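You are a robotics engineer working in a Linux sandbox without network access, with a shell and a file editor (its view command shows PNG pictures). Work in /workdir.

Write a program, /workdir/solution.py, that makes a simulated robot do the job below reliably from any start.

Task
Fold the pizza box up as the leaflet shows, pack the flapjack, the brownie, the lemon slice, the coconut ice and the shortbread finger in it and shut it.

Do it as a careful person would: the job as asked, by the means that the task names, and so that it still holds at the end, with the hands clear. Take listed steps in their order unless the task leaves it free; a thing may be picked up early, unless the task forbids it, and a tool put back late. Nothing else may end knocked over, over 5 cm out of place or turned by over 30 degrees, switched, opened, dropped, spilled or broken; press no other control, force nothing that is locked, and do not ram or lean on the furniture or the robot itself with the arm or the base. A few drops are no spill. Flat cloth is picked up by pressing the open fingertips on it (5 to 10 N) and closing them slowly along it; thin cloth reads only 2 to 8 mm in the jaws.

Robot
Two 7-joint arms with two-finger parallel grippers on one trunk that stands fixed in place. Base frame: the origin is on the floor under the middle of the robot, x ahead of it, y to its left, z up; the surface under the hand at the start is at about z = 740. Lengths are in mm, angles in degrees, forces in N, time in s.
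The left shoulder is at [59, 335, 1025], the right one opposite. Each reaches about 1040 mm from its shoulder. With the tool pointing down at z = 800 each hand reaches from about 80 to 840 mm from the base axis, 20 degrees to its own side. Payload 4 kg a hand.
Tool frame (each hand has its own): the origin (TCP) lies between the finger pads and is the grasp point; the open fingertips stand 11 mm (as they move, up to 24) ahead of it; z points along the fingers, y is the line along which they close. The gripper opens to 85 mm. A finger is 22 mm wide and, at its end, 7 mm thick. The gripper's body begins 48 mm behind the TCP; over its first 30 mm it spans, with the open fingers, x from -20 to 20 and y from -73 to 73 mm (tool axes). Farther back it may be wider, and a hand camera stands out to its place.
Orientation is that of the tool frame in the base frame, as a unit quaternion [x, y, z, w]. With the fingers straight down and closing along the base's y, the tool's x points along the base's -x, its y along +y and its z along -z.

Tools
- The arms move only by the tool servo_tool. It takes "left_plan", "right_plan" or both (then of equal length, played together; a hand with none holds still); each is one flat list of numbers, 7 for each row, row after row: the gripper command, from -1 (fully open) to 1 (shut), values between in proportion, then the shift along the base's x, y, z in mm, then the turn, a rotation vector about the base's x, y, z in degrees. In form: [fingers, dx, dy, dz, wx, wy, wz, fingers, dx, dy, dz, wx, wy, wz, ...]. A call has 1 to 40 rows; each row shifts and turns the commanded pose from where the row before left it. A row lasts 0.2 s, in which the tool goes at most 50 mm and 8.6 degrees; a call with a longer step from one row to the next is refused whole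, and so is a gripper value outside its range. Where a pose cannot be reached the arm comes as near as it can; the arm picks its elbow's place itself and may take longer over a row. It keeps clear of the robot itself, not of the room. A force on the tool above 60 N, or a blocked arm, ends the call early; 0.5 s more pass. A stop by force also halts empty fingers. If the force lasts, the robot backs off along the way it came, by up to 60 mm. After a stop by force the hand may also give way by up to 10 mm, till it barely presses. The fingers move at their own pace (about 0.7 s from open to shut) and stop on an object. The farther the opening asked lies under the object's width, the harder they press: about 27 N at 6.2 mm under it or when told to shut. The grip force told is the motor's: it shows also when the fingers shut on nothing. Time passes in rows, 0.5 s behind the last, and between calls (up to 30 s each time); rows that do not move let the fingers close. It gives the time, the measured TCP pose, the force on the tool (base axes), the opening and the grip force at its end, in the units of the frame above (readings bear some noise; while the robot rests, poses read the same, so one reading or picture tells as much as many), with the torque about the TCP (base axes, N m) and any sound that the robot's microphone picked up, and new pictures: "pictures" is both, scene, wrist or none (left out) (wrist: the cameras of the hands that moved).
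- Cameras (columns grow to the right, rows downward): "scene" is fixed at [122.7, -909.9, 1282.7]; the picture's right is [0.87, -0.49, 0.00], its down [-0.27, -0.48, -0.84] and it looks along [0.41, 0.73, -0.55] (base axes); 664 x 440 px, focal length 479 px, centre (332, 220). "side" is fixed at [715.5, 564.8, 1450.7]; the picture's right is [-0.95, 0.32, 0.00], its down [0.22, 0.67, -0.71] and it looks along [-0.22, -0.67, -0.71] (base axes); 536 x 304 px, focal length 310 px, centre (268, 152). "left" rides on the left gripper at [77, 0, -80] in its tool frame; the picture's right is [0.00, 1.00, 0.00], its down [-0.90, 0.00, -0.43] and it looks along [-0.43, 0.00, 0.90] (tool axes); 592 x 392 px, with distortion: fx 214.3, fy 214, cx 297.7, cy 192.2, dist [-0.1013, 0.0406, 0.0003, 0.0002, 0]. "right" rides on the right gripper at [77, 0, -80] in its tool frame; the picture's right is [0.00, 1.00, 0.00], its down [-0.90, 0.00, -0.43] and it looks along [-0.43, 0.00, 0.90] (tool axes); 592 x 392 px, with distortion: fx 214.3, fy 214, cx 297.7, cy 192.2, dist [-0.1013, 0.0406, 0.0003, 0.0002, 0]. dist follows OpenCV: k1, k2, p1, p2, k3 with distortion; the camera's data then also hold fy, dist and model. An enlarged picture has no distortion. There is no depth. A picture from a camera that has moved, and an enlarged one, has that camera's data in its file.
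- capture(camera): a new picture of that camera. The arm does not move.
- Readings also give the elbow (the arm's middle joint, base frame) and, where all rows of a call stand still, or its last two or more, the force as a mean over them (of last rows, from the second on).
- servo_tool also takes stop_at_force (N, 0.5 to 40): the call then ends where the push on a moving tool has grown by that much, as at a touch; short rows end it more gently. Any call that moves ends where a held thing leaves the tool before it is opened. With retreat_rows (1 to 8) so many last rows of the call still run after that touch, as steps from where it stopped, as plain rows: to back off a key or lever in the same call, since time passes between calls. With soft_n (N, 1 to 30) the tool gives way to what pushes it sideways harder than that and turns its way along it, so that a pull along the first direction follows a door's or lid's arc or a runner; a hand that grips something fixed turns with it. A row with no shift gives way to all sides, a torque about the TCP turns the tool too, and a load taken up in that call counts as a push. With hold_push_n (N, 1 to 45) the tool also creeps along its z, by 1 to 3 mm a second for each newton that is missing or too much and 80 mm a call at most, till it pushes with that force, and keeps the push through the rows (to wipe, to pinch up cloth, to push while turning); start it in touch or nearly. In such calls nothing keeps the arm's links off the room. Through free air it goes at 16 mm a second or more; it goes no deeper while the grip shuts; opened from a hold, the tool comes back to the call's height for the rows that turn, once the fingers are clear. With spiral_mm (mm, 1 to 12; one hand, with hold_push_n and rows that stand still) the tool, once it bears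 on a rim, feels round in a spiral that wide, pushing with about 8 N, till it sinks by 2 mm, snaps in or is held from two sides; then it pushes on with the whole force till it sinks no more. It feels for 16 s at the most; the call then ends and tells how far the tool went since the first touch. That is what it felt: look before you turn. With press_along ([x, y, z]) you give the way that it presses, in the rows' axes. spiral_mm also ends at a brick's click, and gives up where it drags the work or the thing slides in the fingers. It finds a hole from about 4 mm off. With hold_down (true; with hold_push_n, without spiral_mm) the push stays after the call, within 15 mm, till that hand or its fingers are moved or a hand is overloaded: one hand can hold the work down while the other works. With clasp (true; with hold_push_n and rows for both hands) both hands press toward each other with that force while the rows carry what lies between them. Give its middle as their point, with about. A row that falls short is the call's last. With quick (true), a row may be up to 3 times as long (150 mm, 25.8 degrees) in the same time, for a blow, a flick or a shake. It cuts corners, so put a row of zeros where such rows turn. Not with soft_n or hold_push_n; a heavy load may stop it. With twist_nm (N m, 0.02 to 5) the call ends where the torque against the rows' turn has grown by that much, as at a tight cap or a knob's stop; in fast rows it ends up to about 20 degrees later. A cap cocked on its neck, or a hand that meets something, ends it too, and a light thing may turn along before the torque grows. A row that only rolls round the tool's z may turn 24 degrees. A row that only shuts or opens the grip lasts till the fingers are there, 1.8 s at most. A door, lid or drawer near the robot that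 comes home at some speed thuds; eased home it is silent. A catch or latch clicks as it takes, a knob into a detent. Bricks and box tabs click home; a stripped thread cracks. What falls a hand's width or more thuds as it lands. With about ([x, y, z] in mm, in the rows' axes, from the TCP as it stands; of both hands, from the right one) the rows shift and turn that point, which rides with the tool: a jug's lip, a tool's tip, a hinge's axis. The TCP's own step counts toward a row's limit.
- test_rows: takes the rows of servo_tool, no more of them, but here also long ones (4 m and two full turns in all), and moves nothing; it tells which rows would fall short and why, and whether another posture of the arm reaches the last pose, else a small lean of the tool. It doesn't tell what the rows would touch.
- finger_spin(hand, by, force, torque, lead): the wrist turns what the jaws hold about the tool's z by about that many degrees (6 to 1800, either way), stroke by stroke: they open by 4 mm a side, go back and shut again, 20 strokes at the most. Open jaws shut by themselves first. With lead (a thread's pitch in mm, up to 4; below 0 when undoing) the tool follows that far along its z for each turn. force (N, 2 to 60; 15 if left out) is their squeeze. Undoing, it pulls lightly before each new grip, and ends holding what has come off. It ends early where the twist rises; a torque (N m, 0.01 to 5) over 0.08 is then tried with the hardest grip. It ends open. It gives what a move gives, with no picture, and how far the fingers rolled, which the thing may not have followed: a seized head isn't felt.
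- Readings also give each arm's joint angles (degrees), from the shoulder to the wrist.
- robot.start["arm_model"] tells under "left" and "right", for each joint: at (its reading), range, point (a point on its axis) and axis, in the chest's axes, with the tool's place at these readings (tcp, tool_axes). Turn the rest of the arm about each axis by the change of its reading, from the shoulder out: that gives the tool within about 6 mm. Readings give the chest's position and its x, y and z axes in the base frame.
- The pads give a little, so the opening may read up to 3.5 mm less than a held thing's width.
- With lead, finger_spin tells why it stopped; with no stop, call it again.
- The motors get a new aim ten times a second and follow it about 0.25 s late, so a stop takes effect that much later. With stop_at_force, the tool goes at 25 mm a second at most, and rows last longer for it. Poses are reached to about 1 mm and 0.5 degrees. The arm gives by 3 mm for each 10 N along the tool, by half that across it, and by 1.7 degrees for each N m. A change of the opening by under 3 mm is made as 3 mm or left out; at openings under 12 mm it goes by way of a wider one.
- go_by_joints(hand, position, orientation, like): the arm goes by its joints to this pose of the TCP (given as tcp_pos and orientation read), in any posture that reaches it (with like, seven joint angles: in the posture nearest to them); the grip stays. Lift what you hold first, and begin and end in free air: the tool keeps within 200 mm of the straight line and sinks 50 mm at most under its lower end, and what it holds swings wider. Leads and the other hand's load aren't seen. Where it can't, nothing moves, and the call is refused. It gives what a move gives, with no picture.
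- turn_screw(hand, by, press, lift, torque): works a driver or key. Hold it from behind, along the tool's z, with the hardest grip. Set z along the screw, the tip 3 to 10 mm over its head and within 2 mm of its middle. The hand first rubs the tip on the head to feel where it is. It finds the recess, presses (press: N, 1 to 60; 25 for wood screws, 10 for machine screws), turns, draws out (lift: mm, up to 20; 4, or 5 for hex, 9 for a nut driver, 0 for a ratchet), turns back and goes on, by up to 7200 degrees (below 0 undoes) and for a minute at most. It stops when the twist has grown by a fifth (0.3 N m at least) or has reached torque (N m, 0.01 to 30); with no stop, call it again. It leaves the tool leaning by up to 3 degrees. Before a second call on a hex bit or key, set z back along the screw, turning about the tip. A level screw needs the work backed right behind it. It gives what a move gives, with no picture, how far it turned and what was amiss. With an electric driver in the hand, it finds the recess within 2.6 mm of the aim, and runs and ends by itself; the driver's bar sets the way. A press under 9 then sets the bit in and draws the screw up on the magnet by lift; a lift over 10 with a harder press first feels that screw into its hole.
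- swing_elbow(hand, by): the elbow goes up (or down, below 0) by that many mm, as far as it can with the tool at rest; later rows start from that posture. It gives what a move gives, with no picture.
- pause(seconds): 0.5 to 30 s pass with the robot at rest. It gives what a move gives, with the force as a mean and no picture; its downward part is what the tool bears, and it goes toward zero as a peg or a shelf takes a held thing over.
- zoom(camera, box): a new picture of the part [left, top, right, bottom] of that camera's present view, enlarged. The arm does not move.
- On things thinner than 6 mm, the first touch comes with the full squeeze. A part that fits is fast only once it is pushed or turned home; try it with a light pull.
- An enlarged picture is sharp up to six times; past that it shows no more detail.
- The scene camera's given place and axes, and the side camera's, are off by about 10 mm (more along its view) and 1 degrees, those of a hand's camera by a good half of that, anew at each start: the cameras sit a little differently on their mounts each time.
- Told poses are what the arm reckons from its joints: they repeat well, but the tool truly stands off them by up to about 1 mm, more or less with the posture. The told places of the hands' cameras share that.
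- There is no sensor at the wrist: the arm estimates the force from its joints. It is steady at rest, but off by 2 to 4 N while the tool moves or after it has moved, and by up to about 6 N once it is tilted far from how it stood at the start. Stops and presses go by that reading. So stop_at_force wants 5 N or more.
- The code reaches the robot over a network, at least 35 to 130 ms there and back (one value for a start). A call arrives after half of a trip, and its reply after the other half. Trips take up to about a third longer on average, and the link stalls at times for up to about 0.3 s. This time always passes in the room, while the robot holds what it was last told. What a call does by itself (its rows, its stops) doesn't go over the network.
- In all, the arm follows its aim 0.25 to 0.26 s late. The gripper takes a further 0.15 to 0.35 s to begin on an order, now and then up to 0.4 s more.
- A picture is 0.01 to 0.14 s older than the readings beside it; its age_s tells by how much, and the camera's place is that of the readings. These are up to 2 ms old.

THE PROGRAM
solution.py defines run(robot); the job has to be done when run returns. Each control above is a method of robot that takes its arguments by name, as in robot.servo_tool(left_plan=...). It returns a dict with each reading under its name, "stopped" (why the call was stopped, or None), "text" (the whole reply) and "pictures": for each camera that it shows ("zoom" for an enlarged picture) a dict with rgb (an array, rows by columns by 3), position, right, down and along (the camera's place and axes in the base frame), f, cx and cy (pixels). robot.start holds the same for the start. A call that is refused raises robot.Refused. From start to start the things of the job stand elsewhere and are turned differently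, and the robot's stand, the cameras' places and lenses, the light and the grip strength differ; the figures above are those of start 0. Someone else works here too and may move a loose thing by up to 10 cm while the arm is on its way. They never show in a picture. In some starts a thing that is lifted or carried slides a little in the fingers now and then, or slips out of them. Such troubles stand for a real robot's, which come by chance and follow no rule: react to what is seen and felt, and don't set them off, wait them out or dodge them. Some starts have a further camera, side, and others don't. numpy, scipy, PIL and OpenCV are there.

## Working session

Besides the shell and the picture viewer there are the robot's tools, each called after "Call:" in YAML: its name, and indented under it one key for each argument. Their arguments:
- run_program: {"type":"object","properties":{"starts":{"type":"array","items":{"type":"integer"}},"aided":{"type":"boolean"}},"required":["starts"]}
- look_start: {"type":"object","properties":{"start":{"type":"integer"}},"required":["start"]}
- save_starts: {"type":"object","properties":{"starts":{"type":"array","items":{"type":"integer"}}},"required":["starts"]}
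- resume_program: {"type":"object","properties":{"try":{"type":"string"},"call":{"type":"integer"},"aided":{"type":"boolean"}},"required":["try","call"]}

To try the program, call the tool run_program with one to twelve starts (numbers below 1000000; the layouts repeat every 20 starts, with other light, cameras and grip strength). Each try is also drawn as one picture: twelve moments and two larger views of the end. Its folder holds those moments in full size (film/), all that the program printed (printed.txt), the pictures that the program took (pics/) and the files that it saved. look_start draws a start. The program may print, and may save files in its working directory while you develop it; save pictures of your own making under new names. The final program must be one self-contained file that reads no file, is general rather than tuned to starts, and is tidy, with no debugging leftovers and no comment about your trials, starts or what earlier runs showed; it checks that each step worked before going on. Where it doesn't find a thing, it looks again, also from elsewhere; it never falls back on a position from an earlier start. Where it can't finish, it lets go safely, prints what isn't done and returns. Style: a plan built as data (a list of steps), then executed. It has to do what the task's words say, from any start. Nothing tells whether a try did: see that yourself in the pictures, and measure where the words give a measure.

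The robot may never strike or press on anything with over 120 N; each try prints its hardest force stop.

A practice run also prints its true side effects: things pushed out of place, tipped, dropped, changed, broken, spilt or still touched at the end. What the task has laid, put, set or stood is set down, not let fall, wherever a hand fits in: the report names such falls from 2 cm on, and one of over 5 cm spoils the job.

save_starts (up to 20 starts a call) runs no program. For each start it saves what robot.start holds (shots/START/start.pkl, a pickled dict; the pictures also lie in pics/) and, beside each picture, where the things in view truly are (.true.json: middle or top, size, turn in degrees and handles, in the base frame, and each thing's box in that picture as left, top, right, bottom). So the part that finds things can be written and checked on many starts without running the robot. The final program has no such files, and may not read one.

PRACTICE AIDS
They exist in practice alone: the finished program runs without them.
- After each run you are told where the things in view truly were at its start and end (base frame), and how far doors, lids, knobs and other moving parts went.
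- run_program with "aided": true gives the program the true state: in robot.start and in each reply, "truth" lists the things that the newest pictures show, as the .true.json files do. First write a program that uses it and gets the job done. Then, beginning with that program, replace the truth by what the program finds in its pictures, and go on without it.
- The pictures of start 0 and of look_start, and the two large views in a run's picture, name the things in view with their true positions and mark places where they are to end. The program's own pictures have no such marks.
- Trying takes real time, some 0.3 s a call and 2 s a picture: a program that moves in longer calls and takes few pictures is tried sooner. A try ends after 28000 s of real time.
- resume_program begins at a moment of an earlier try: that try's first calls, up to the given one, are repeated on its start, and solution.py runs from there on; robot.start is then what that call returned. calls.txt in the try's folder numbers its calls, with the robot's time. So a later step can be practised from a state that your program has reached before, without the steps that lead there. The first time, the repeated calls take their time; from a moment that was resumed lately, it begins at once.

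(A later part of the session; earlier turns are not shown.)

View /workdir/m.png

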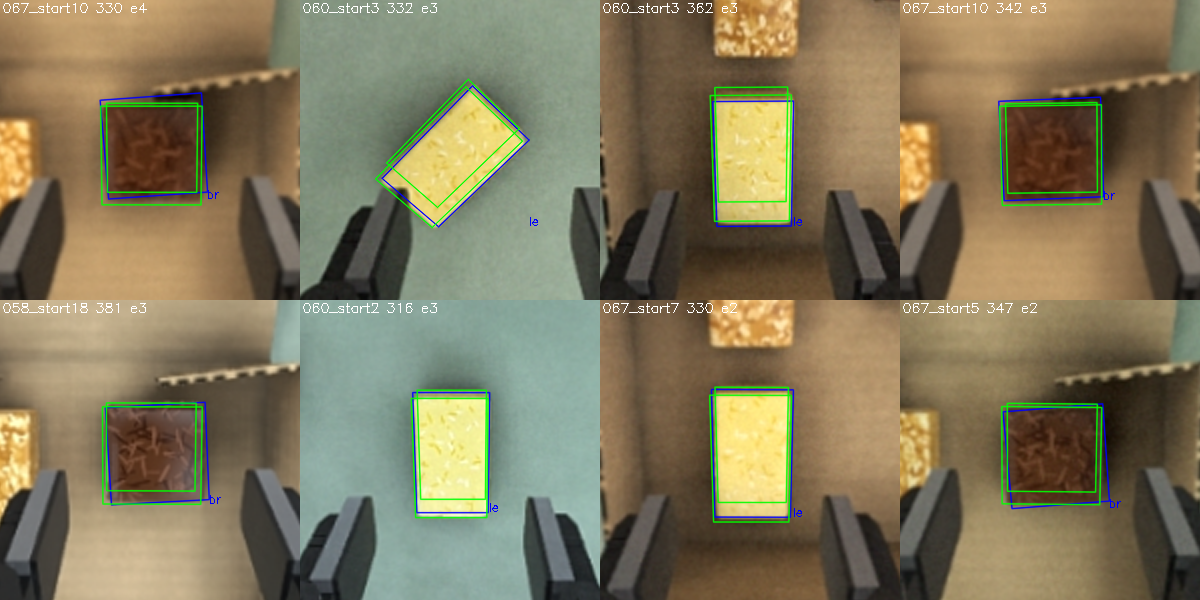

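```bash
cd /workdir; wc -l src/*; cat src/a_base.py
```

```text
  266 src/a_base.py
  191 src/b_box.py
  321 src/c_sight.py
   56 src/d_survey.py
  154 src/e_job.py
  273 src/f_fold.py
  111 src/g_pack.py
   92 src/h_plan.py
 1464 total
"""Fold a pizza box, pack five cakes in it and shut it.

The job is the list PLAN at the end of this file. Each step has an action and a check; a step whose
check fails is repeated. Everything is located with the two hand cameras, by fitting a hinged model
of the card to its outline against the table top.

Box frame: the origin is on the table under the middle of the base, +y points to the lid, +x to the
box's right side. The box is folded with its right side towards the robot, where flaps can hang over
the table's edge and a finger can get under them. Lengths are in mm, angles in degrees.
"""
import itertools
import re
from dataclasses import dataclass, field, replace
from typing import Callable

import cv2
import numpy as np
from scipy.optimize import linear_sum_assignment
from scipy.spatial.transform import Rotation

TABLE = 740.0
SHOULDERS = {"left": (59.0, 335.0, 1025.0), "right": (59.0, -335.0, 1025.0)}
WRIST_BACK = 309.0  # from the TCP back to the wrist's centre
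REACH = (270.0, 715.0)  # of the wrist's centre from its shoulder
ELBOW_SWING = np.array([0.4, -0.15, 1, 0, -0.7, -0.1, 0.4])  # how the joints turn when only the elbow moves
PLATFORM = (235.0, -500.0)  # short of this x and y, the robot's platform keeps a finger from going deep


class Failed(Exception):
    """Something could not be done or found."""


# ---------------------------------------------------------------------------------------------
# Geometry
# ---------------------------------------------------------------------------------------------

def vec(*values):
    return np.array(values, float)


UP = vec(0, 0, 1)


def unit(v):
    v = np.asarray(v, float)
    return v / np.linalg.norm(v)


def cos(degrees):
    return np.cos(np.radians(degrees))


def sin(degrees):
    return np.sin(np.radians(degrees))


def bearing(v):
    return float(np.degrees(np.arctan2(v[1], v[0])))


def wrap(degrees, period=360):
    return (degrees + period / 2) % period - period / 2


def turn(rotation_vector):
    return Rotation.from_rotvec(rotation_vector, degrees=True).as_matrix()


def spin(degrees):
    return turn(UP * degrees)


def turn_between(first, second):
    return Rotation.from_matrix(second @ first.T).as_rotvec(degrees=True)


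def steps(start, end, size=8):
    """Evenly spaced values from start to end, at most `size` apart."""
    return list(np.linspace(start, end, int(np.ceil(abs(end - start) / size)) + 1))


def tilt_towards(axis):
    """The rotation vector that brings a downward tool axis onto `axis`."""
    normal = np.cross(-UP, axis)
    size = np.linalg.norm(normal)
    return normal / size * np.degrees(np.arctan2(size, -axis[2])) if size > 1e-9 else normal


def tool_axes(tilt, azimuth):
    """A downward tool with its camera towards `azimuth`, tilted by a rotation vector."""
    return turn(tilt) @ spin(azimuth) @ np.diag([1.0, -1.0, -1.0])


def leaning(lean_x, lean_y, azimuth):
    """A downward tool whose wrist leans by these tangents."""
    return tool_axes(tilt_towards(unit([-lean_x, -lean_y, -1])), azimuth)


def tip_length(width):
    """How far the fingertips stand ahead of the TCP at this opening."""
    return float(np.interp(width, [0, 20, 40, 60, 70, 85], [24, 23.8, 22.3, 19, 16.5, 11]))


# ---------------------------------------------------------------------------------------------
# Arms
# ---------------------------------------------------------------------------------------------

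@dataclass
class Pose:
    """A waypoint of the TCP. What is None stays as it is; it takes at least `rows` rows."""
    place: np.ndarray = None
    axes: np.ndarray = None
    width: float = None
    rows: int = 1

    def shifted(self, by):
        return replace(self, place=self.place + by)

    def slow(self, rows):
        return replace(self, rows=rows)


class Hand:
    """One arm: its commanded pose, its newest readings and its ways of moving."""

    def __init__(self, robot, name):
        self.robot, self.name = robot, name
        self.reply = robot.start
        self.width = self.read("width")
        self.holding = False
        self.sync()

    def read(self, reading):
        return np.array(self.reply[f"{self.name}_{reading}"], float)

    def sync(self):
        """Take the measured pose as the commanded one."""
        self.place = self.read("tcp_pos")
        self.axes = Rotation.from_quat(self.read("orientation")).as_matrix()

    def move(self, *path, **options):
        return move_hands({self: path}, **options)

    def grip(self, width, rows=3):
        self.move(Pose(width=width), Pose(rows=rows))

    def press(self, force, rows=4):
        """Push down with this force, and go on pushing until the hand is next moved."""
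        reply = self.move(Pose(rows=rows), hold_push_n=force, hold_down=True, press_along=[0, 0, -1])
        self.holding = True
        return reply

    def let_go(self, way=(0, 0, 40), width=None):
        """End a push. The commanded pose lay inside the work, so it is read anew in free air."""
        if self.holding:
            self.move(Pose(self.place + way, width=width, rows=3), slack=45)
            self.sync()
            self.holding = False

    def go_by_joints(self, place, axes, like):
        orientation = Rotation.from_matrix(axes).as_quat().tolist()
        self.reply = self.robot.go_by_joints(hand=self.name, position=place.tolist(), orientation=orientation,
                                             like=like.tolist())
        self.sync()

    def set_elbow(self, third_joint):
        """Swing the elbow round until the third joint is near this angle. Below 0 it points outwards."""
        joints = self.read("joint angles")
        self.go_by_joints(self.place, self.axes, joints + ELBOW_SWING * (third_joint - joints[2]))

    def within_reach(self, pose):
        """The pose, leaned about the fingertips until the wrist is where the arm can have it."""
        axes, length = pose.axes, tip_length(pose.width)
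        tip = pose.place + length * axes[:, 2]
        for _ in range(35):
            wrist = tip - (length + WRIST_BACK) * axes[:, 2]
            arm = wrist - SHOULDERS[self.name]
            beyond = np.linalg.norm(arm) - np.clip(np.linalg.norm(arm), *REACH)
            if not beyond:
                break
            axes = turn(unit(np.cross(-beyond * arm, axes[:, 2]))) @ axes
        return replace(pose, place=tip - length * axes[:, 2], axes=axes)

    def roll(self, place, axes):
        """The camera's azimuth, unwrapped so that the last joint's stop is never crossed."""
        tilt = tilt_towards(axes[:, 2])
        azimuth = bearing(turn(-tilt) @ axes[:, 0])
        shoulder = bearing(SHOULDERS[self.name] - (place - WRIST_BACK * axes[:, 2])) % 360
        first = shoulder - 14 if self.name == "left" else shoulder - 338
        return first + (azimuth - first) % 360

    def travel(self, pose, height=130):
        """Rise to `height` over the table, cross over while turning, and come down on `pose`."""
        self.let_go()
        if (np.linalg.norm(pose.place - self.place) < 3 and np.linalg.norm(turn_between(self.axes, pose.axes)) < 1
                and pose.width == self.width):
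            return
        start, end = self.place.copy(), pose.place.copy()
        start[2], end[2] = max(start[2], TABLE + height), max(end[2], TABLE + height)
        tilts = tilt_towards(self.axes[:, 2]), tilt_towards(pose.axes[:, 2])
        rolls = self.roll(start, self.axes), self.roll(end, pose.axes)
        swing = np.hypot(rolls[1] - rolls[0], np.linalg.norm(tilts[1] - tilts[0]))
        count = int(np.ceil(max(swing / 7.5, np.linalg.norm(end - start) / 44, 1)))
        path = [Pose(start)]
        for t in np.arange(1, count + 1) / count:
            axes = tool_axes(tilts[0] + (tilts[1] - tilts[0]) * t, rolls[0] + (rolls[1] - rolls[0]) * t)
            path.append(Pose(start + (end - start) * t, axes, pose.width))
        if end[2] > pose.place[2] and pose.width < self.width:
            self.move(*path)  # the arm plans a whole call for the opening that it starts with
            path = []
        self.move(*path, pose)
        if np.linalg.norm(self.read("tcp_pos") - self.place) > 3:
            self.sync()
            self.move(pose)


def plan_rows(paths, step):
    """Rows for each hand, all in time with each other, and the waypoint that each row heads for."""
    rows, heading = {hand: [] for hand in paths}, []
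    ends = {hand: Pose(hand.place, hand.axes, hand.width) for hand in paths}
    for index, poses in enumerate(zip(*paths.values())):
        legs, count = {}, 1
        for hand, pose in zip(paths, poses):
            old = ends[hand]
            new = ends[hand] = Pose(old.place if pose.place is None else pose.place,
                                    old.axes if pose.axes is None else pose.axes,
                                    old.width if pose.width is None else pose.width)
            shift, rotation = legs[hand] = new.place - old.place, turn_between(old.axes, new.axes)
            needed = max(np.linalg.norm(shift) / step, np.linalg.norm(rotation) / 8)
            count = max(count, pose.rows, int(np.ceil(needed)))
        for hand, (shift, rotation) in legs.items():
            fingers = np.clip(1 - 2 * ends[hand].width / 85, -1, 1)
            rows[hand] += [[fingers, *(shift / count), *(rotation / count)]] * count
        heading += [index] * count
    return rows, heading, ends


def move_hands(paths, step=45, slack=25, **options):
    """Take hands along paths of equally many waypoints. Returns the last reply."""
    robot = next(iter(paths)).robot
    for _ in range(8):
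        rows, heading, ends = plan_rows(paths, step)
        for first in range(0, len(heading), 40):
            plans = {f"{hand.name}_plan": np.ravel(rows[hand][first:first + 40]).tolist() for hand in paths}
            reply = robot.servo_tool(**plans, **options)
            if reply["stopped"]:
                break
        for hand, end in ends.items():
            hand.reply, hand.place, hand.axes, hand.width = reply, end.place, end.axes, end.width
            if reply["stopped"] or "hold_push_n" in options or re.search(f"{hand.name} hand.*short by", reply["text"]):
                hand.sync()
        if not reply["stopped"]:
            break
        if "held thing" not in reply["stopped"]:
            raise Failed(reply["stopped"])
        if options:
            return reply
        # Open fingers that come off the card count as a lost load; the way is simply taken up again.
        row = re.search(r"row (\d+)", reply["stopped"])
        reached = heading[min(first + int(row.group(1)) - 1, len(heading) - 1)] if row else heading[-1]
        paths = {hand: [*path[reached:], ends[hand]] for hand, path in paths.items()}
    for hand, end in ends.items():
        if np.linalg.norm(hand.read("tcp_pos") - end.place) > slack:
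            hand.sync()
            raise Failed(f"the {hand.name} hand fell short of its goal")
    return reply
```

```bash
cd /workdir; cat src/b_box.py; cat src/c_sight.py
```

```text
# ---------------------------------------------------------------------------------------------
# The box
# ---------------------------------------------------------------------------------------------

CARD = 3.0  # thickness
HINGE = CARD / 2  # height of a crease that lies on the table
SIDE_X, EAR_Y, WALL_Y, LID_Y, WING_X, FLAP_Y = 91.5, 93.5, 96.5, 146.0, 86.5, 328.0
WALL, WING, FLAP = 49.0, 41.5, 41.0  # how far these reach from their creases


@dataclass(frozen=True)
class Panel:
    """A rigid part of the blank: its outline when flat, and the crease that joins it to its parent."""
    parent: str
    crease: tuple  # a point on the crease
    outward: tuple  # across the crease, into this panel
    outline: tuple


def symmetric(*half):
    return half + tuple((-x, y) for x, y in reversed(half))


def make_panels():
    front = symmetric((94, -96.5), (94, -145))
    panels = {
        "base": Panel("", (0, 0), (0, -1), symmetric((91.5, 96.5), (91.5, -96.5))),
        "front wall": Panel("base", (0, -WALL_Y), (0, -1), front),
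        "wall top": Panel("front wall", (0, -145), (0, -1), symmetric((90, -145), (90, -151.5))),
        "inner wall": Panel("wall top", (0, -151.5), (0, -1), symmetric((90, -151.5), (86.5, -199.5))),
        "back wall": Panel("base", (0, WALL_Y), (0, 1), symmetric((93, WALL_Y), (93, LID_Y))),
        "lid": Panel("back wall", (0, LID_Y), (0, 1), symmetric((88.5, LID_Y), (88.5, FLAP_Y))),
        "lid flap": Panel("lid", (0, FLAP_Y), (0, 1), symmetric((83, FLAP_Y), (72, FLAP_Y + FLAP))),
    }
    right_hand_parts = {
        "side": Panel("base", (SIDE_X, 0), (1, 0),
                      ((SIDE_X, -EAR_Y), (140.5, -EAR_Y), (140.5, EAR_Y), (SIDE_X, EAR_Y))),
        "front ear": Panel("side", (0, -EAR_Y), (0, -1),
                           ((95, -EAR_Y), (138.5, -EAR_Y), (138.5, -135), (128, -153), (95, -153))),
        "back ear": Panel("side", (0, EAR_Y), (0, 1),
                          ((95, EAR_Y), (138.5, EAR_Y), (138.5, 133), (128, 150), (95, 150))),
        "lid wing": Panel("lid", (WING_X, 0), (1, 0),
                          ((WING_X, 151.5), (102, 156), (113, 168), (128, 196), (128, 307), (WING_X, 323))),
    }
    for (hand, sign), (name, panel) in itertools.product((("right", 1), ("left", -1)), right_hand_parts.items()):
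        crease, outward, *outline = [(sign * x, y) for x, y in (panel.crease, panel.outward, *panel.outline)]
        parent = f"{hand} side" if panel.parent == "side" else panel.parent
        panels[f"{hand} {name}"] = Panel(parent, crease, outward, tuple(outline))
    return panels


PANELS = make_panels()


@dataclass
class Box:
    """Where the box is and how far its creases are bent, with a doubt (in degrees) for each.

    The angle of "base" is how far the tray is tipped up about its back crease. That of the back
    wall is taken from the table, all others from the parent panel."""
    x: float
    y: float
    yaw: float
    angles: dict = field(default_factory=lambda: dict.fromkeys(PANELS, 0.0))
    doubts: dict = field(default_factory=lambda: dict.fromkeys(PANELS, 0.0))

    def expect(self, name, angle, doubt):
        self.angles[name], self.doubts[name] = float(angle), doubt

    def rock(self, down, up):
        """The tray and the lid rock on the crease between them: as one comes down, the other goes up."""
        self.expect(up, self.angles[down], 10)
        self.expect(down, 0, 0)

    def vector(self, *v):
        return spin(self.yaw) @ vec(*v)

    def point(self, *p):
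        return vec(self.x, self.y, TABLE) + self.vector(*p)

    def local(self, point):
        return spin(-self.yaw) @ (point - self.point(0, 0, 0))

    def tip(self, point, tool, width=0, rows=1, contact=None):
        """The pose that has the fingertips' middle (or the tool point `contact`) at a point of the box frame."""
        axes = spin(self.yaw) @ tool
        contact = vec(0, 0, tip_length(width)) if contact is None else contact
        return Pose(self.point(*point) - axes @ contact, axes, width, rows)

    def frames(self):
        """For each panel the rotation and shift that take its flat outline to the base frame."""
        table = spin(self.yaw), self.point(0, 0, HINGE)
        frames = {}
        for name, panel in PANELS.items():
            axes, origin = table if name in ("base", "back wall") else frames[panel.parent]
            crease = vec(0, WALL_Y, 0) if name == "base" else vec(*panel.crease, 0)
            bend = turn(np.cross(vec(*panel.outward, 0), UP) * self.angles[name])
            frames[name] = axes @ bend, origin + axes @ (crease - bend @ crease)
        return frames

    def outlines(self):
        """The corners of each panel in the base frame."""
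        return {name: np.pad(PANELS[name].outline, ((0, 0), (0, 1))) @ axes.T + origin
                for name, (axes, origin) in self.frames().items()}

    def solids(self):
        """The corners of each panel as a slab of card."""
        return [np.vstack([np.pad(PANELS[name].outline, ((0, 0), (0, 1))) + face * UP for face in (-HINGE, HINGE)])
                @ axes.T + origin for name, (axes, origin) in self.frames().items()]

    def top(self):
        return max(corners[:, 2].max() for corners in self.outlines().values()) - TABLE

    def gaps(self, points):
        """The distance, seen from above, from the box to each of these points."""
        hulls = [cv2.convexHull(corners[:, :2].astype(np.float32)) for corners in self.outlines().values()]
        return np.array([min(-cv2.pointPolygonTest(hull, (float(x), float(y)), True) for hull in hulls)
                         for x, y, *_ in points])

    def gap(self, points):
        return self.gaps(points).min()

    def between(self, other, share):
        return replace(self, x=self.x + share * (other.x - self.x), y=self.y + share * (other.y - self.y),
                       yaw=self.yaw + share * wrap(other.yaw - self.yaw))

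    def swing(self, crease, outward, length, tool, angles, bite):
        """Poses of the shut fingers that push a flap to these angles from its outer face.

        While the flap is flatter than the fingers, its edge rides on them, `bite` behind their tip and
        pressed a little so as not to slip; from there on their tip pushes it, `bite` inside its edge."""
        crease, outward = vec(*crease), vec(*outward, 0)
        slope = np.degrees(np.arctan2(-tool[2, 2], -tool[:, 2] @ outward))

        def along(angle):
            return outward * cos(angle) + UP * sin(angle)

        poses = []
        for angle in angles:
            face = max(angle, slope)
            push = tool.T @ along(face + (96 if angle < slope + 6 else 90))
            corner = vec(9 * np.clip(12 * push[0], -1, 1), 5 * np.clip(12 * push[1], -1, 1), 22) + 2 * push
            point = crease + length * along(angle) - bite * along(face) + HINGE * along(face - 90)
            poses.append(self.tip(point - 3 * (1 - angle / face) * outward, tool, contact=corner))
        return poses


def tip_drop(axes, width):
    """How far the lowest corner of the fingertips lies under their middle."""
    return 9 * abs(axes[2, 0]) + (width / 2 + 5) * abs(axes[2, 1])


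def above_table(poses):
    """These poses, raised where a fingertip would touch the table."""
    floors = [TABLE + 2 + tip_drop(pose.axes, 0) - tip_length(0) * pose.axes[2, 2] for pose in poses]
    return [pose.shifted(UP * max(floor - pose.place[2], 0)) for pose, floor in zip(poses, floors)]


@dataclass
class Edge:
    """The table's near edge: the line x = `x` + `slope` * y."""
    x: float
    slope: float

    def inset(self, point):
        return point[0] - self.x - self.slope * point[1]


# ---------------------------------------------------------------------------------------------
# The cakes
# ---------------------------------------------------------------------------------------------

SIZES = {"flapjack": (62, 34, 19), "brownie": (44, 44, 21), "lemon slice": (58, 34, 21),
         "coconut ice": (44, 36, 20), "shortbread finger": (66, 28, 17)}


@dataclass
class Cake:
    """A block that stands on a level at height z. Its size is along its yaw, across it, and up."""
    name: str
    size: tuple
    x: float
    y: float
    z: float
    yaw: float

    def corners(self):
        signs = np.array([(x, y, z) for z in (0, 1) for x, y in ((.5, .5), (-.5, .5), (-.5, -.5), (.5, -.5))])
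        return (signs * self.size) @ spin(self.yaw).T + (self.x, self.y, self.z)


# ---------------------------------------------------------------------------------------------
# Seeing. A colour is (log red/green, log green/blue, log brightness), less that of the table top.
# ---------------------------------------------------------------------------------------------

GREY = vec(0.14, -0.12)  # the tint of the robot, and of anything else without a colour
MOUNT_DOUBTS = (0.7, 0.7, 0.7, 6, 6, 6)  # of a camera's turn and shift on its mount


def sample(image, pixels):
    """An image's values at these pixels; zero outside of it."""
    flat = pixels.reshape(-1, 2).astype(np.float32)
    values = cv2.remap(image, np.resize(flat, (len(flat) // 1024 + 1, 1024, 2)), None, cv2.INTER_LINEAR)
    return values.reshape(-1, *image.shape[2:])[:len(flat)].reshape(*pixels.shape[:-1], *image.shape[2:])


def colour_of(rgb):
    red, green, blue = np.moveaxis(np.log(rgb), -1, 0)
    return np.stack([red - green, green - blue, (red + green + blue) / 3], -1)


def ramp(values, low, high):
    return np.clip((values - low) / (high - low), 0, 1)


def climb(score, start, spans, rounds=3, count=11):
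    """The values round `start` that score best, by ever finer grids."""
    best, spans = vec(*start), vec(*spans)
    grid = np.array(list(itertools.product(np.linspace(-1, 1, count), repeat=len(best))))
    for _ in range(rounds):
        tried = best + grid * spans
        best, spans = tried[np.argmax(score(tried))], 0.25 * spans
    return best


def placed(points, poses):
    """Points of a thing's own frame in the base frame, for each of its poses (x, y, yaw)."""
    x, y, yaw = poses.T[..., None]
    ahead, aside, up = points.T
    return np.stack(np.broadcast_arrays(x + cos(yaw) * ahead - sin(yaw) * aside,
                                        y + sin(yaw) * ahead + cos(yaw) * aside, TABLE + up), -1)


class Eye:
    """A hand's camera, with how it truly sits on its mount and how the table looks to it."""

    def __init__(self, robot, hand):
        self.robot, self.name = robot, hand.name
        self.mount, self.table = np.zeros(6), None

    def view(self):
        return View(self, self.robot.capture(camera=self.name)["pictures"][self.name])


class View:
    """A picture without its distortion, with maps of where it shows card and what lies behind card."""

    def __init__(self, eye, picture):
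        self.eye, self.position = eye, vec(*picture["position"])
        self.axes = np.column_stack([picture["right"], picture["down"], picture["along"]])
        self.lens = np.array([[picture["f"], 0, picture["cx"]], [0, picture.get("fy", picture["f"]), picture["cy"]], UP])
        rgb = cv2.undistort(picture["rgb"].astype(np.float32), self.lens, vec(*picture.get("dist", np.zeros(5))))
        colour = colour_of(cv2.GaussianBlur(rgb, (0, 0), 0.6) + 6)
        lit = ramp(np.exp(colour[..., 2]), 22, 36)
        if eye.table is None:
            greenness = lit * (colour[..., 1] - 2 * colour[..., 0])
            eye.table = np.median(colour[greenness > np.percentile(greenness, 96) - 0.1], axis=0)
        self.colour = colour - eye.table
        warm, yellow = np.moveaxis(self.colour[..., :2] - GREY, -1, 0)
        hue, vivid = np.degrees(np.arctan2(warm, yellow)), np.hypot(warm, yellow)
        self.table = lit * ramp(vivid, 0.06, 0.13) * ramp(hue, -110, -90) * ramp(hue, 6, -14)
        floor = lit * ramp(vivid, 0.11, 0.18) * ramp(hue, 40, 54) * ramp(hue, 110, 90)
        card = lit * ramp(vivid, 0.11, 0.18) * ramp(hue, -14, 6) * ramp(hue, 54, 40)
        self.card = (card - self.table - floor).astype(np.float32)

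    def local(self, points):
        rotation, shift = np.split(self.eye.mount, 2)
        return ((points - self.position) @ self.axes - shift) @ turn(rotation)

    def project(self, points):
        local = self.local(points)
        return (local[..., :2] / np.maximum(local[..., 2:], 1)) @ self.lens[:2, :2] + self.lens[:2, 2]

    def hulls(self, solids):
        """For each convex solid in front of the camera, its corners' numbers and pixels round its outline."""
        corners = np.concatenate(solids)
        pixels, depths = self.project(corners).astype(np.float32), self.local(corners)[:, 2]
        for numbers in np.split(np.arange(len(corners)), np.cumsum([len(solid) for solid in solids])[:-1]):
            if depths[numbers].min() > 15:
                ring = numbers[cv2.convexHull(pixels[numbers], returnPoints=False).ravel()]
                yield ring, pixels[ring]

    def coverage(self, solids):
        """How much more card than background these solids cover, in pixels."""
        mask = np.zeros(self.card.shape, np.uint8)
        for _, hull in self.hulls(solids):
            cv2.fillConvexPoly(mask, np.round(16 * hull).astype(np.int32), 1, shift=4)
        return float(self.card[mask > 0].sum())

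    def outline(self, solids):
        """Points along the solids' joint outline, as blends of their corners, and its outward normals."""
        corners, hulls = np.concatenate(solids), list(self.hulls(solids))
        blends, normals = [np.zeros((0, len(corners)))], [np.zeros((0, 2))]
        for ring, hull in hulls:
            for first, second, (right, down) in zip(ring, np.roll(ring, -1), np.roll(hull, -1, 0) - hull):
                count = int(np.linalg.norm(corners[second] - corners[first]) / 5)
                blend = np.zeros((count, len(corners)))
                blend[:, second] = (np.arange(count) + 0.5) / max(count, 1)
                blend[:, first] = 1 - blend[:, second]
                blends.append(blend)
                normals.append(np.tile(unit([down, -right]), (count, 1)))
        blends, normals = np.concatenate(blends), np.concatenate(normals)
        pixels = self.project(blends @ corners)
        free = np.all((pixels > 4) & (pixels < vec(*self.card.shape[::-1]) - 5), axis=1)
        for (_, hull), beyond in itertools.product(hulls, (0.2, 3)):
            sides, offsets = np.roll(hull, -1, 0) - hull, (pixels + beyond * normals)[:, None] - hull
            free &= np.any(sides[:, 0] * offsets[..., 1] < sides[:, 1] * offsets[..., 0], axis=1)
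        return blends[free], normals[free]

    def rim(self, pixels, normals, reach):
        """How far out along each normal the card ends, and how clearly."""
        offsets = np.arange(-reach - 2.25, reach + 2.5, 0.5)
        profiles = sample(self.card, pixels[:, None] + offsets[:, None] * normals[:, None])
        sums = np.pad(np.cumsum(profiles, axis=1), ((0, 0), (1, 0)))
        falls = (2 * sums[:, 5:-5] - sums[:, :-10] - sums[:, 10:]) / 10
        middles = offsets[4:-5] + 0.25
        best = np.argmax(falls - 0.15 * (middles / reach) ** 2, axis=1)
        near = np.maximum(falls - 0.6 * falls[np.arange(len(best)), best, None], 1e-6)
        near *= np.abs(middles - middles[best, None]) < 2.1
        return near @ middles / near.sum(axis=1), ramp(falls[np.arange(len(best)), best], 0.45, 0.7)


def fit_box(box, views, eyes=(), reaches=(9, 6, 4, 3, 3)):
    """Adjust the box's place and angles, and these eyes' mounts, till its outline lies on that of the card.

    Returns how many points of the outline then do, and what share they are of those that tell."""
    names = [name for name in PANELS if box.doubts[name]]
    doubts = vec(30, 30, 10, *(box.doubts[name] for name in names), *MOUNT_DOUBTS * len(eyes))
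    first = values = vec(box.x, box.y, box.yaw, *(box.angles[name] for name in names), *np.zeros(6 * len(eyes)))

    def adopt(values):
        box.x, box.y, box.yaw = values[:3]
        box.angles.update(zip(names, values[3:]))
        for eye, mount in zip(eyes, values[3 + len(names):].reshape(-1, 6)):
            eye.mount = mount
        return box.solids()

    for reach in reaches:
        solids = adopt(values)
        outlines = [view.outline(solids) for view in views]

        def pixels(solids):
            return [view.project(blends @ np.concatenate(solids)) for view, (blends, _) in zip(views, outlines)]

        before, normals = pixels(solids), [normals for _, normals in outlines]
        errors, clear = np.hstack([view.rim(*where, reach) for view, *where in zip(views, before, normals)])
        slopes = np.array([np.sum((np.vstack(pixels(adopt(values + 0.1 * nudge))) - np.vstack(before))
                                  * np.vstack(normals), axis=1) / 0.1 for nudge in np.eye(len(values))])
        step = np.zeros(len(values))
        for _ in range(4):
            weighted = slopes * 0.25 * clear / (1 + ((errors - step @ slopes) / (reach / 3)) ** 2)
            step = np.linalg.solve(weighted @ slopes.T + np.diag(doubts ** -2.0),
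                                   weighted @ errors + (first - values) / doubts ** 2)
        values = values + step
    adopt(values)
    on_rim = float(clear @ (np.abs(errors) < 1.6))
    astray = sum(np.sum((sample(view.card, where + 3 * out) > 0.5) | (sample(view.card, where - 3 * out) < -0.5))
                 for view, where, out in zip(views, before, normals))
    return on_rim, on_rim / max(on_rim + astray, 1)


def search_box(box, views, span, swing):
    """Move the box, by up to `span` and `swing`, to where it covers card and has none round it."""
    grid = np.mgrid[-300:301:20, -300:441:20, :1].reshape(3, -1).T @ spin(17)  # askew to the card's edges
    on_card = [point @ axes.T + origin for name, (axes, origin) in box.frames().items() for point in grid
               if cv2.pointPolygonTest(np.float32(PANELS[name].outline), point[:2].tolist(), False) >= 0]
    around = placed(grid, np.array([[box.x, box.y, box.yaw]]))[0]
    around = around[np.abs(box.gaps(around) - 25) < 20]
    points = (np.vstack([on_card, around]) - box.point(0, 0, 0)) @ spin(box.yaw)
    signs = np.where(np.arange(len(points)) < len(on_card), 1, -1)

    def score(poses):
        return sum(sample(view.card, view.project(placed(points, poses))) @ signs for view in views)

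    box.x, box.y, box.yaw = climb(score, (box.x, box.y, box.yaw), (span, span, swing), count=13)


def scan_creases(box, views):
    """Give each crease that is in doubt the angle at which its panels best cover the card."""
    for name in PANELS:
        if box.doubts[name] >= 10:
            expected = box.angles[name]
            angles = np.arange(-12, 125, 2 if name in ("base", "back wall", "lid") else 4)
            scores = [sum(view.coverage(replace(box, angles={**box.angles, name: angle}).solids()) for view in views)
                      for angle in angles]
            box.angles[name] = float(angles[np.argmax(scores - 25 * np.log1p(((angles - expected) / box.doubts[name]) ** 2))])


def locate_box(box, views):
    """Update the box from these views. Tells whether it was seen; if not, it stays as it was."""
    fits = []
    for span, swing, doubt in ((0, 0, 1.5), (40, 8, 1.5), (130, 35, 1.5), (0, 0, 10)):
        doubts = {name: max(known, doubt * (name != "base")) for name, known in box.doubts.items()}
        trial = replace(box, angles=dict(box.angles), doubts=doubts)
        if span:
            search_box(trial, views, span, swing)
        scan_creases(trial, views)
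        fits.append((*fit_box(trial, views), trial))
        if fits[-1][0] > 40 and fits[-1][1] > 0.85:
            break
    count, share, best = max(fits, key=lambda fit: fit[0] * fit[1])
    if count < 40 or share < 0.7:
        return False
    box.x, box.y, box.yaw, box.angles = best.x, best.y, best.yaw, best.angles
    box.doubts = {name: min(doubt, 4) for name, doubt in box.doubts.items()}
    return True


def locate_edge(views, y):
    """The table's near edge, as seen beside this y."""
    along = y + np.arange(-350, 351, 10.0)
    tops = [view.table * ramp(view.colour[..., 2], -0.9, -0.4) for view in views]

    def score(lines):
        total = 0
        for inset in (-30, -12, -4, -1.5, 1.5, 4, 12, 30):
            x = lines[:, :1] + lines[:, 1:] * (along - y) + inset
            points = np.stack(np.broadcast_arrays(x, along, TABLE), -1)
            total += np.sign(inset) * sum(sample(top, view.project(points)).sum(axis=1) for view, top in zip(views, tops))
        return total

    x, slope = climb(score, (290, 0), (140, 0.15), rounds=4)
    if score(np.array([[x, slope]]))[0] < 60:
        raise Failed("the table's edge is not to be seen")
    return Edge(x - slope * y, slope)


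COLOURS = {"flapjack": (0.36, 0.44, 0.1), "brownie": (0.54, 0.16, -0.95), "lemon slice": (0.18, 0.29, 0.33),
           "coconut ice": (0.42, -0.21, 0.25), "shortbread finger": (0.2, 0.12, 0.29)}
WORST_MISFIT = 2.6


def difference(first, second):
    return np.linalg.norm((first - second) * (1, 1, 0.3), axis=-1)


def sharpness(views, size, z, poses):
    """How clearly all four sides of a block of this size show, for each of these poses."""
    points = []
    for axis, sign, level, inward, index in itertools.product((0, 1), (1, -1), (0, size[2]), (1, -1), range(6)):
        point = vec(0, 0, z - TABLE + level)
        point[axis] = sign * (size[axis] / 2 - inward * (2, 4.5)[index % 2])
        point[1 - axis] = (index - 2.5) * 0.15 * size[1 - axis]
        points.append(point)
    points, totals = placed(np.array(points), poses), []
    sides = points.reshape(len(poses), 4, -1, 3).mean(axis=2)
    outwards = sides - sides.mean(axis=1, keepdims=True)
    for view in views:
        colours = sample(view.colour, view.project(points)).reshape(-1, 4, 2, 2, 6, 3).mean(axis=4)
        foot, top = np.moveaxis(difference(colours[:, :, :, 0], colours[:, :, :, 1]), -1, 0)
        facing = np.sum(outwards * (view.position - sides), axis=-1) > 0
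        totals.append(np.prod(np.maximum(foot * facing, top) + 0.01, axis=1) ** 0.25)
    return np.mean(totals, axis=0)


def discolouring(cake, views):
    """How far a cake's top is from its proper colour, allowing for glare and for too much light."""
    spots = np.mgrid[-3:4, -3:4, 10:11].reshape(3, -1).T * cake.size / 10 + (0, 0, cake.z - TABLE)
    spots, misses = placed(spots, np.array([[cake.x, cake.y, cake.yaw]]))[0], []
    glares = vec(0, 15, 40, 90, 150)
    for view in views:
        seen = sample(view.colour, view.project(spots)).mean(axis=0)
        warm, yellow, bright = COLOURS[cake.name] + view.eye.table
        rgb = np.exp(vec(warm, 0, -yellow) + bright - (warm - yellow) / 3)
        proper = colour_of(np.minimum(vec(0.8, 1, 1.2)[:, None, None] * rgb + glares[:, None], 260)) - view.eye.table
        misses.append(np.min(difference(seen, proper) + np.sqrt(glares) / 80))
    return np.mean(sorted(misses)[:2])


def fit_cake(cake, views, span, swing):
    """The cake, moved by up to `span` and `swing` to where its sides show best, and how badly it fits there."""
    def score(poses):
        return sharpness(views, cake.size, cake.z, poses)

    x, y, yaw = pose = climb(score, (cake.x, cake.y, cake.yaw), (span, span, swing))
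    cake = replace(cake, x=x, y=y, yaw=yaw)
    return cake, 4 * discolouring(cake, views) - np.log(score(pose[None])[0])


def standing_out(views, spots):
    """How much the colour at each of these spots differs from that of the table or card all round it."""
    pattern = [(radius * cos(angle), radius * sin(angle), 15) for radius in (6, 42) for angle in range(0, 360, 30)]
    points, scores = placed(np.array(pattern), spots.reshape(-1, 3)), 0
    for view in views:
        pixels = view.project(points)
        colours = sample(view.colour, pixels)
        contrast = np.sort(difference(colours[:, 12:], colours[:, :12].mean(axis=1, keepdims=True)))[:, 2]
        scores += np.minimum(contrast, 0.25) * ramp(np.abs(sample(view.card, pixels[:, 12:])).mean(axis=1), 0.4, 0.7)
    return cv2.GaussianBlur(scores.reshape(spots.shape[:2]), (0, 0), 1.3)


def find_cakes(views, edge):
    """The cakes in these views, told apart by their sizes and colours."""
    spots = np.moveaxis(np.mgrid[edge.x:780:6, -520:340:6, :1][..., 0], 0, -1)
    scores, candidates, places = standing_out(views, spots), [], []
    for _ in range(12):
        x, y, _ = spot = spots.reshape(-1, 3)[np.argmax(scores)]
        if scores.max() < 0.04:
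            break
        fits = [fit_cake(Cake(name, size, x, y, TABLE, 0), views, 20, 90) for name, size in SIZES.items()]
        best, _ = min(fits, key=lambda fit: fit[1])
        place = vec(best.x, best.y, 0)
        scores[np.all(np.abs((spots - place) @ spin(best.yaw)) < vec(*best.size) / 2 + 10, axis=-1)] = 0
        scores[np.linalg.norm(spots - spot, axis=-1) < 15] = 0
        if all(np.linalg.norm(place - other) > 27 for other in places):
            candidates.append(fits)
            places.append(place)
    misfits = np.array([[misfit for _, misfit in fits] for fits in candidates]).reshape(-1, len(SIZES))
    chosen = [candidates[spot][kind] for spot, kind in zip(*linear_sum_assignment(misfits))]
    return {cake.name: cake for cake, misfit in chosen if misfit < WORST_MISFIT}
```

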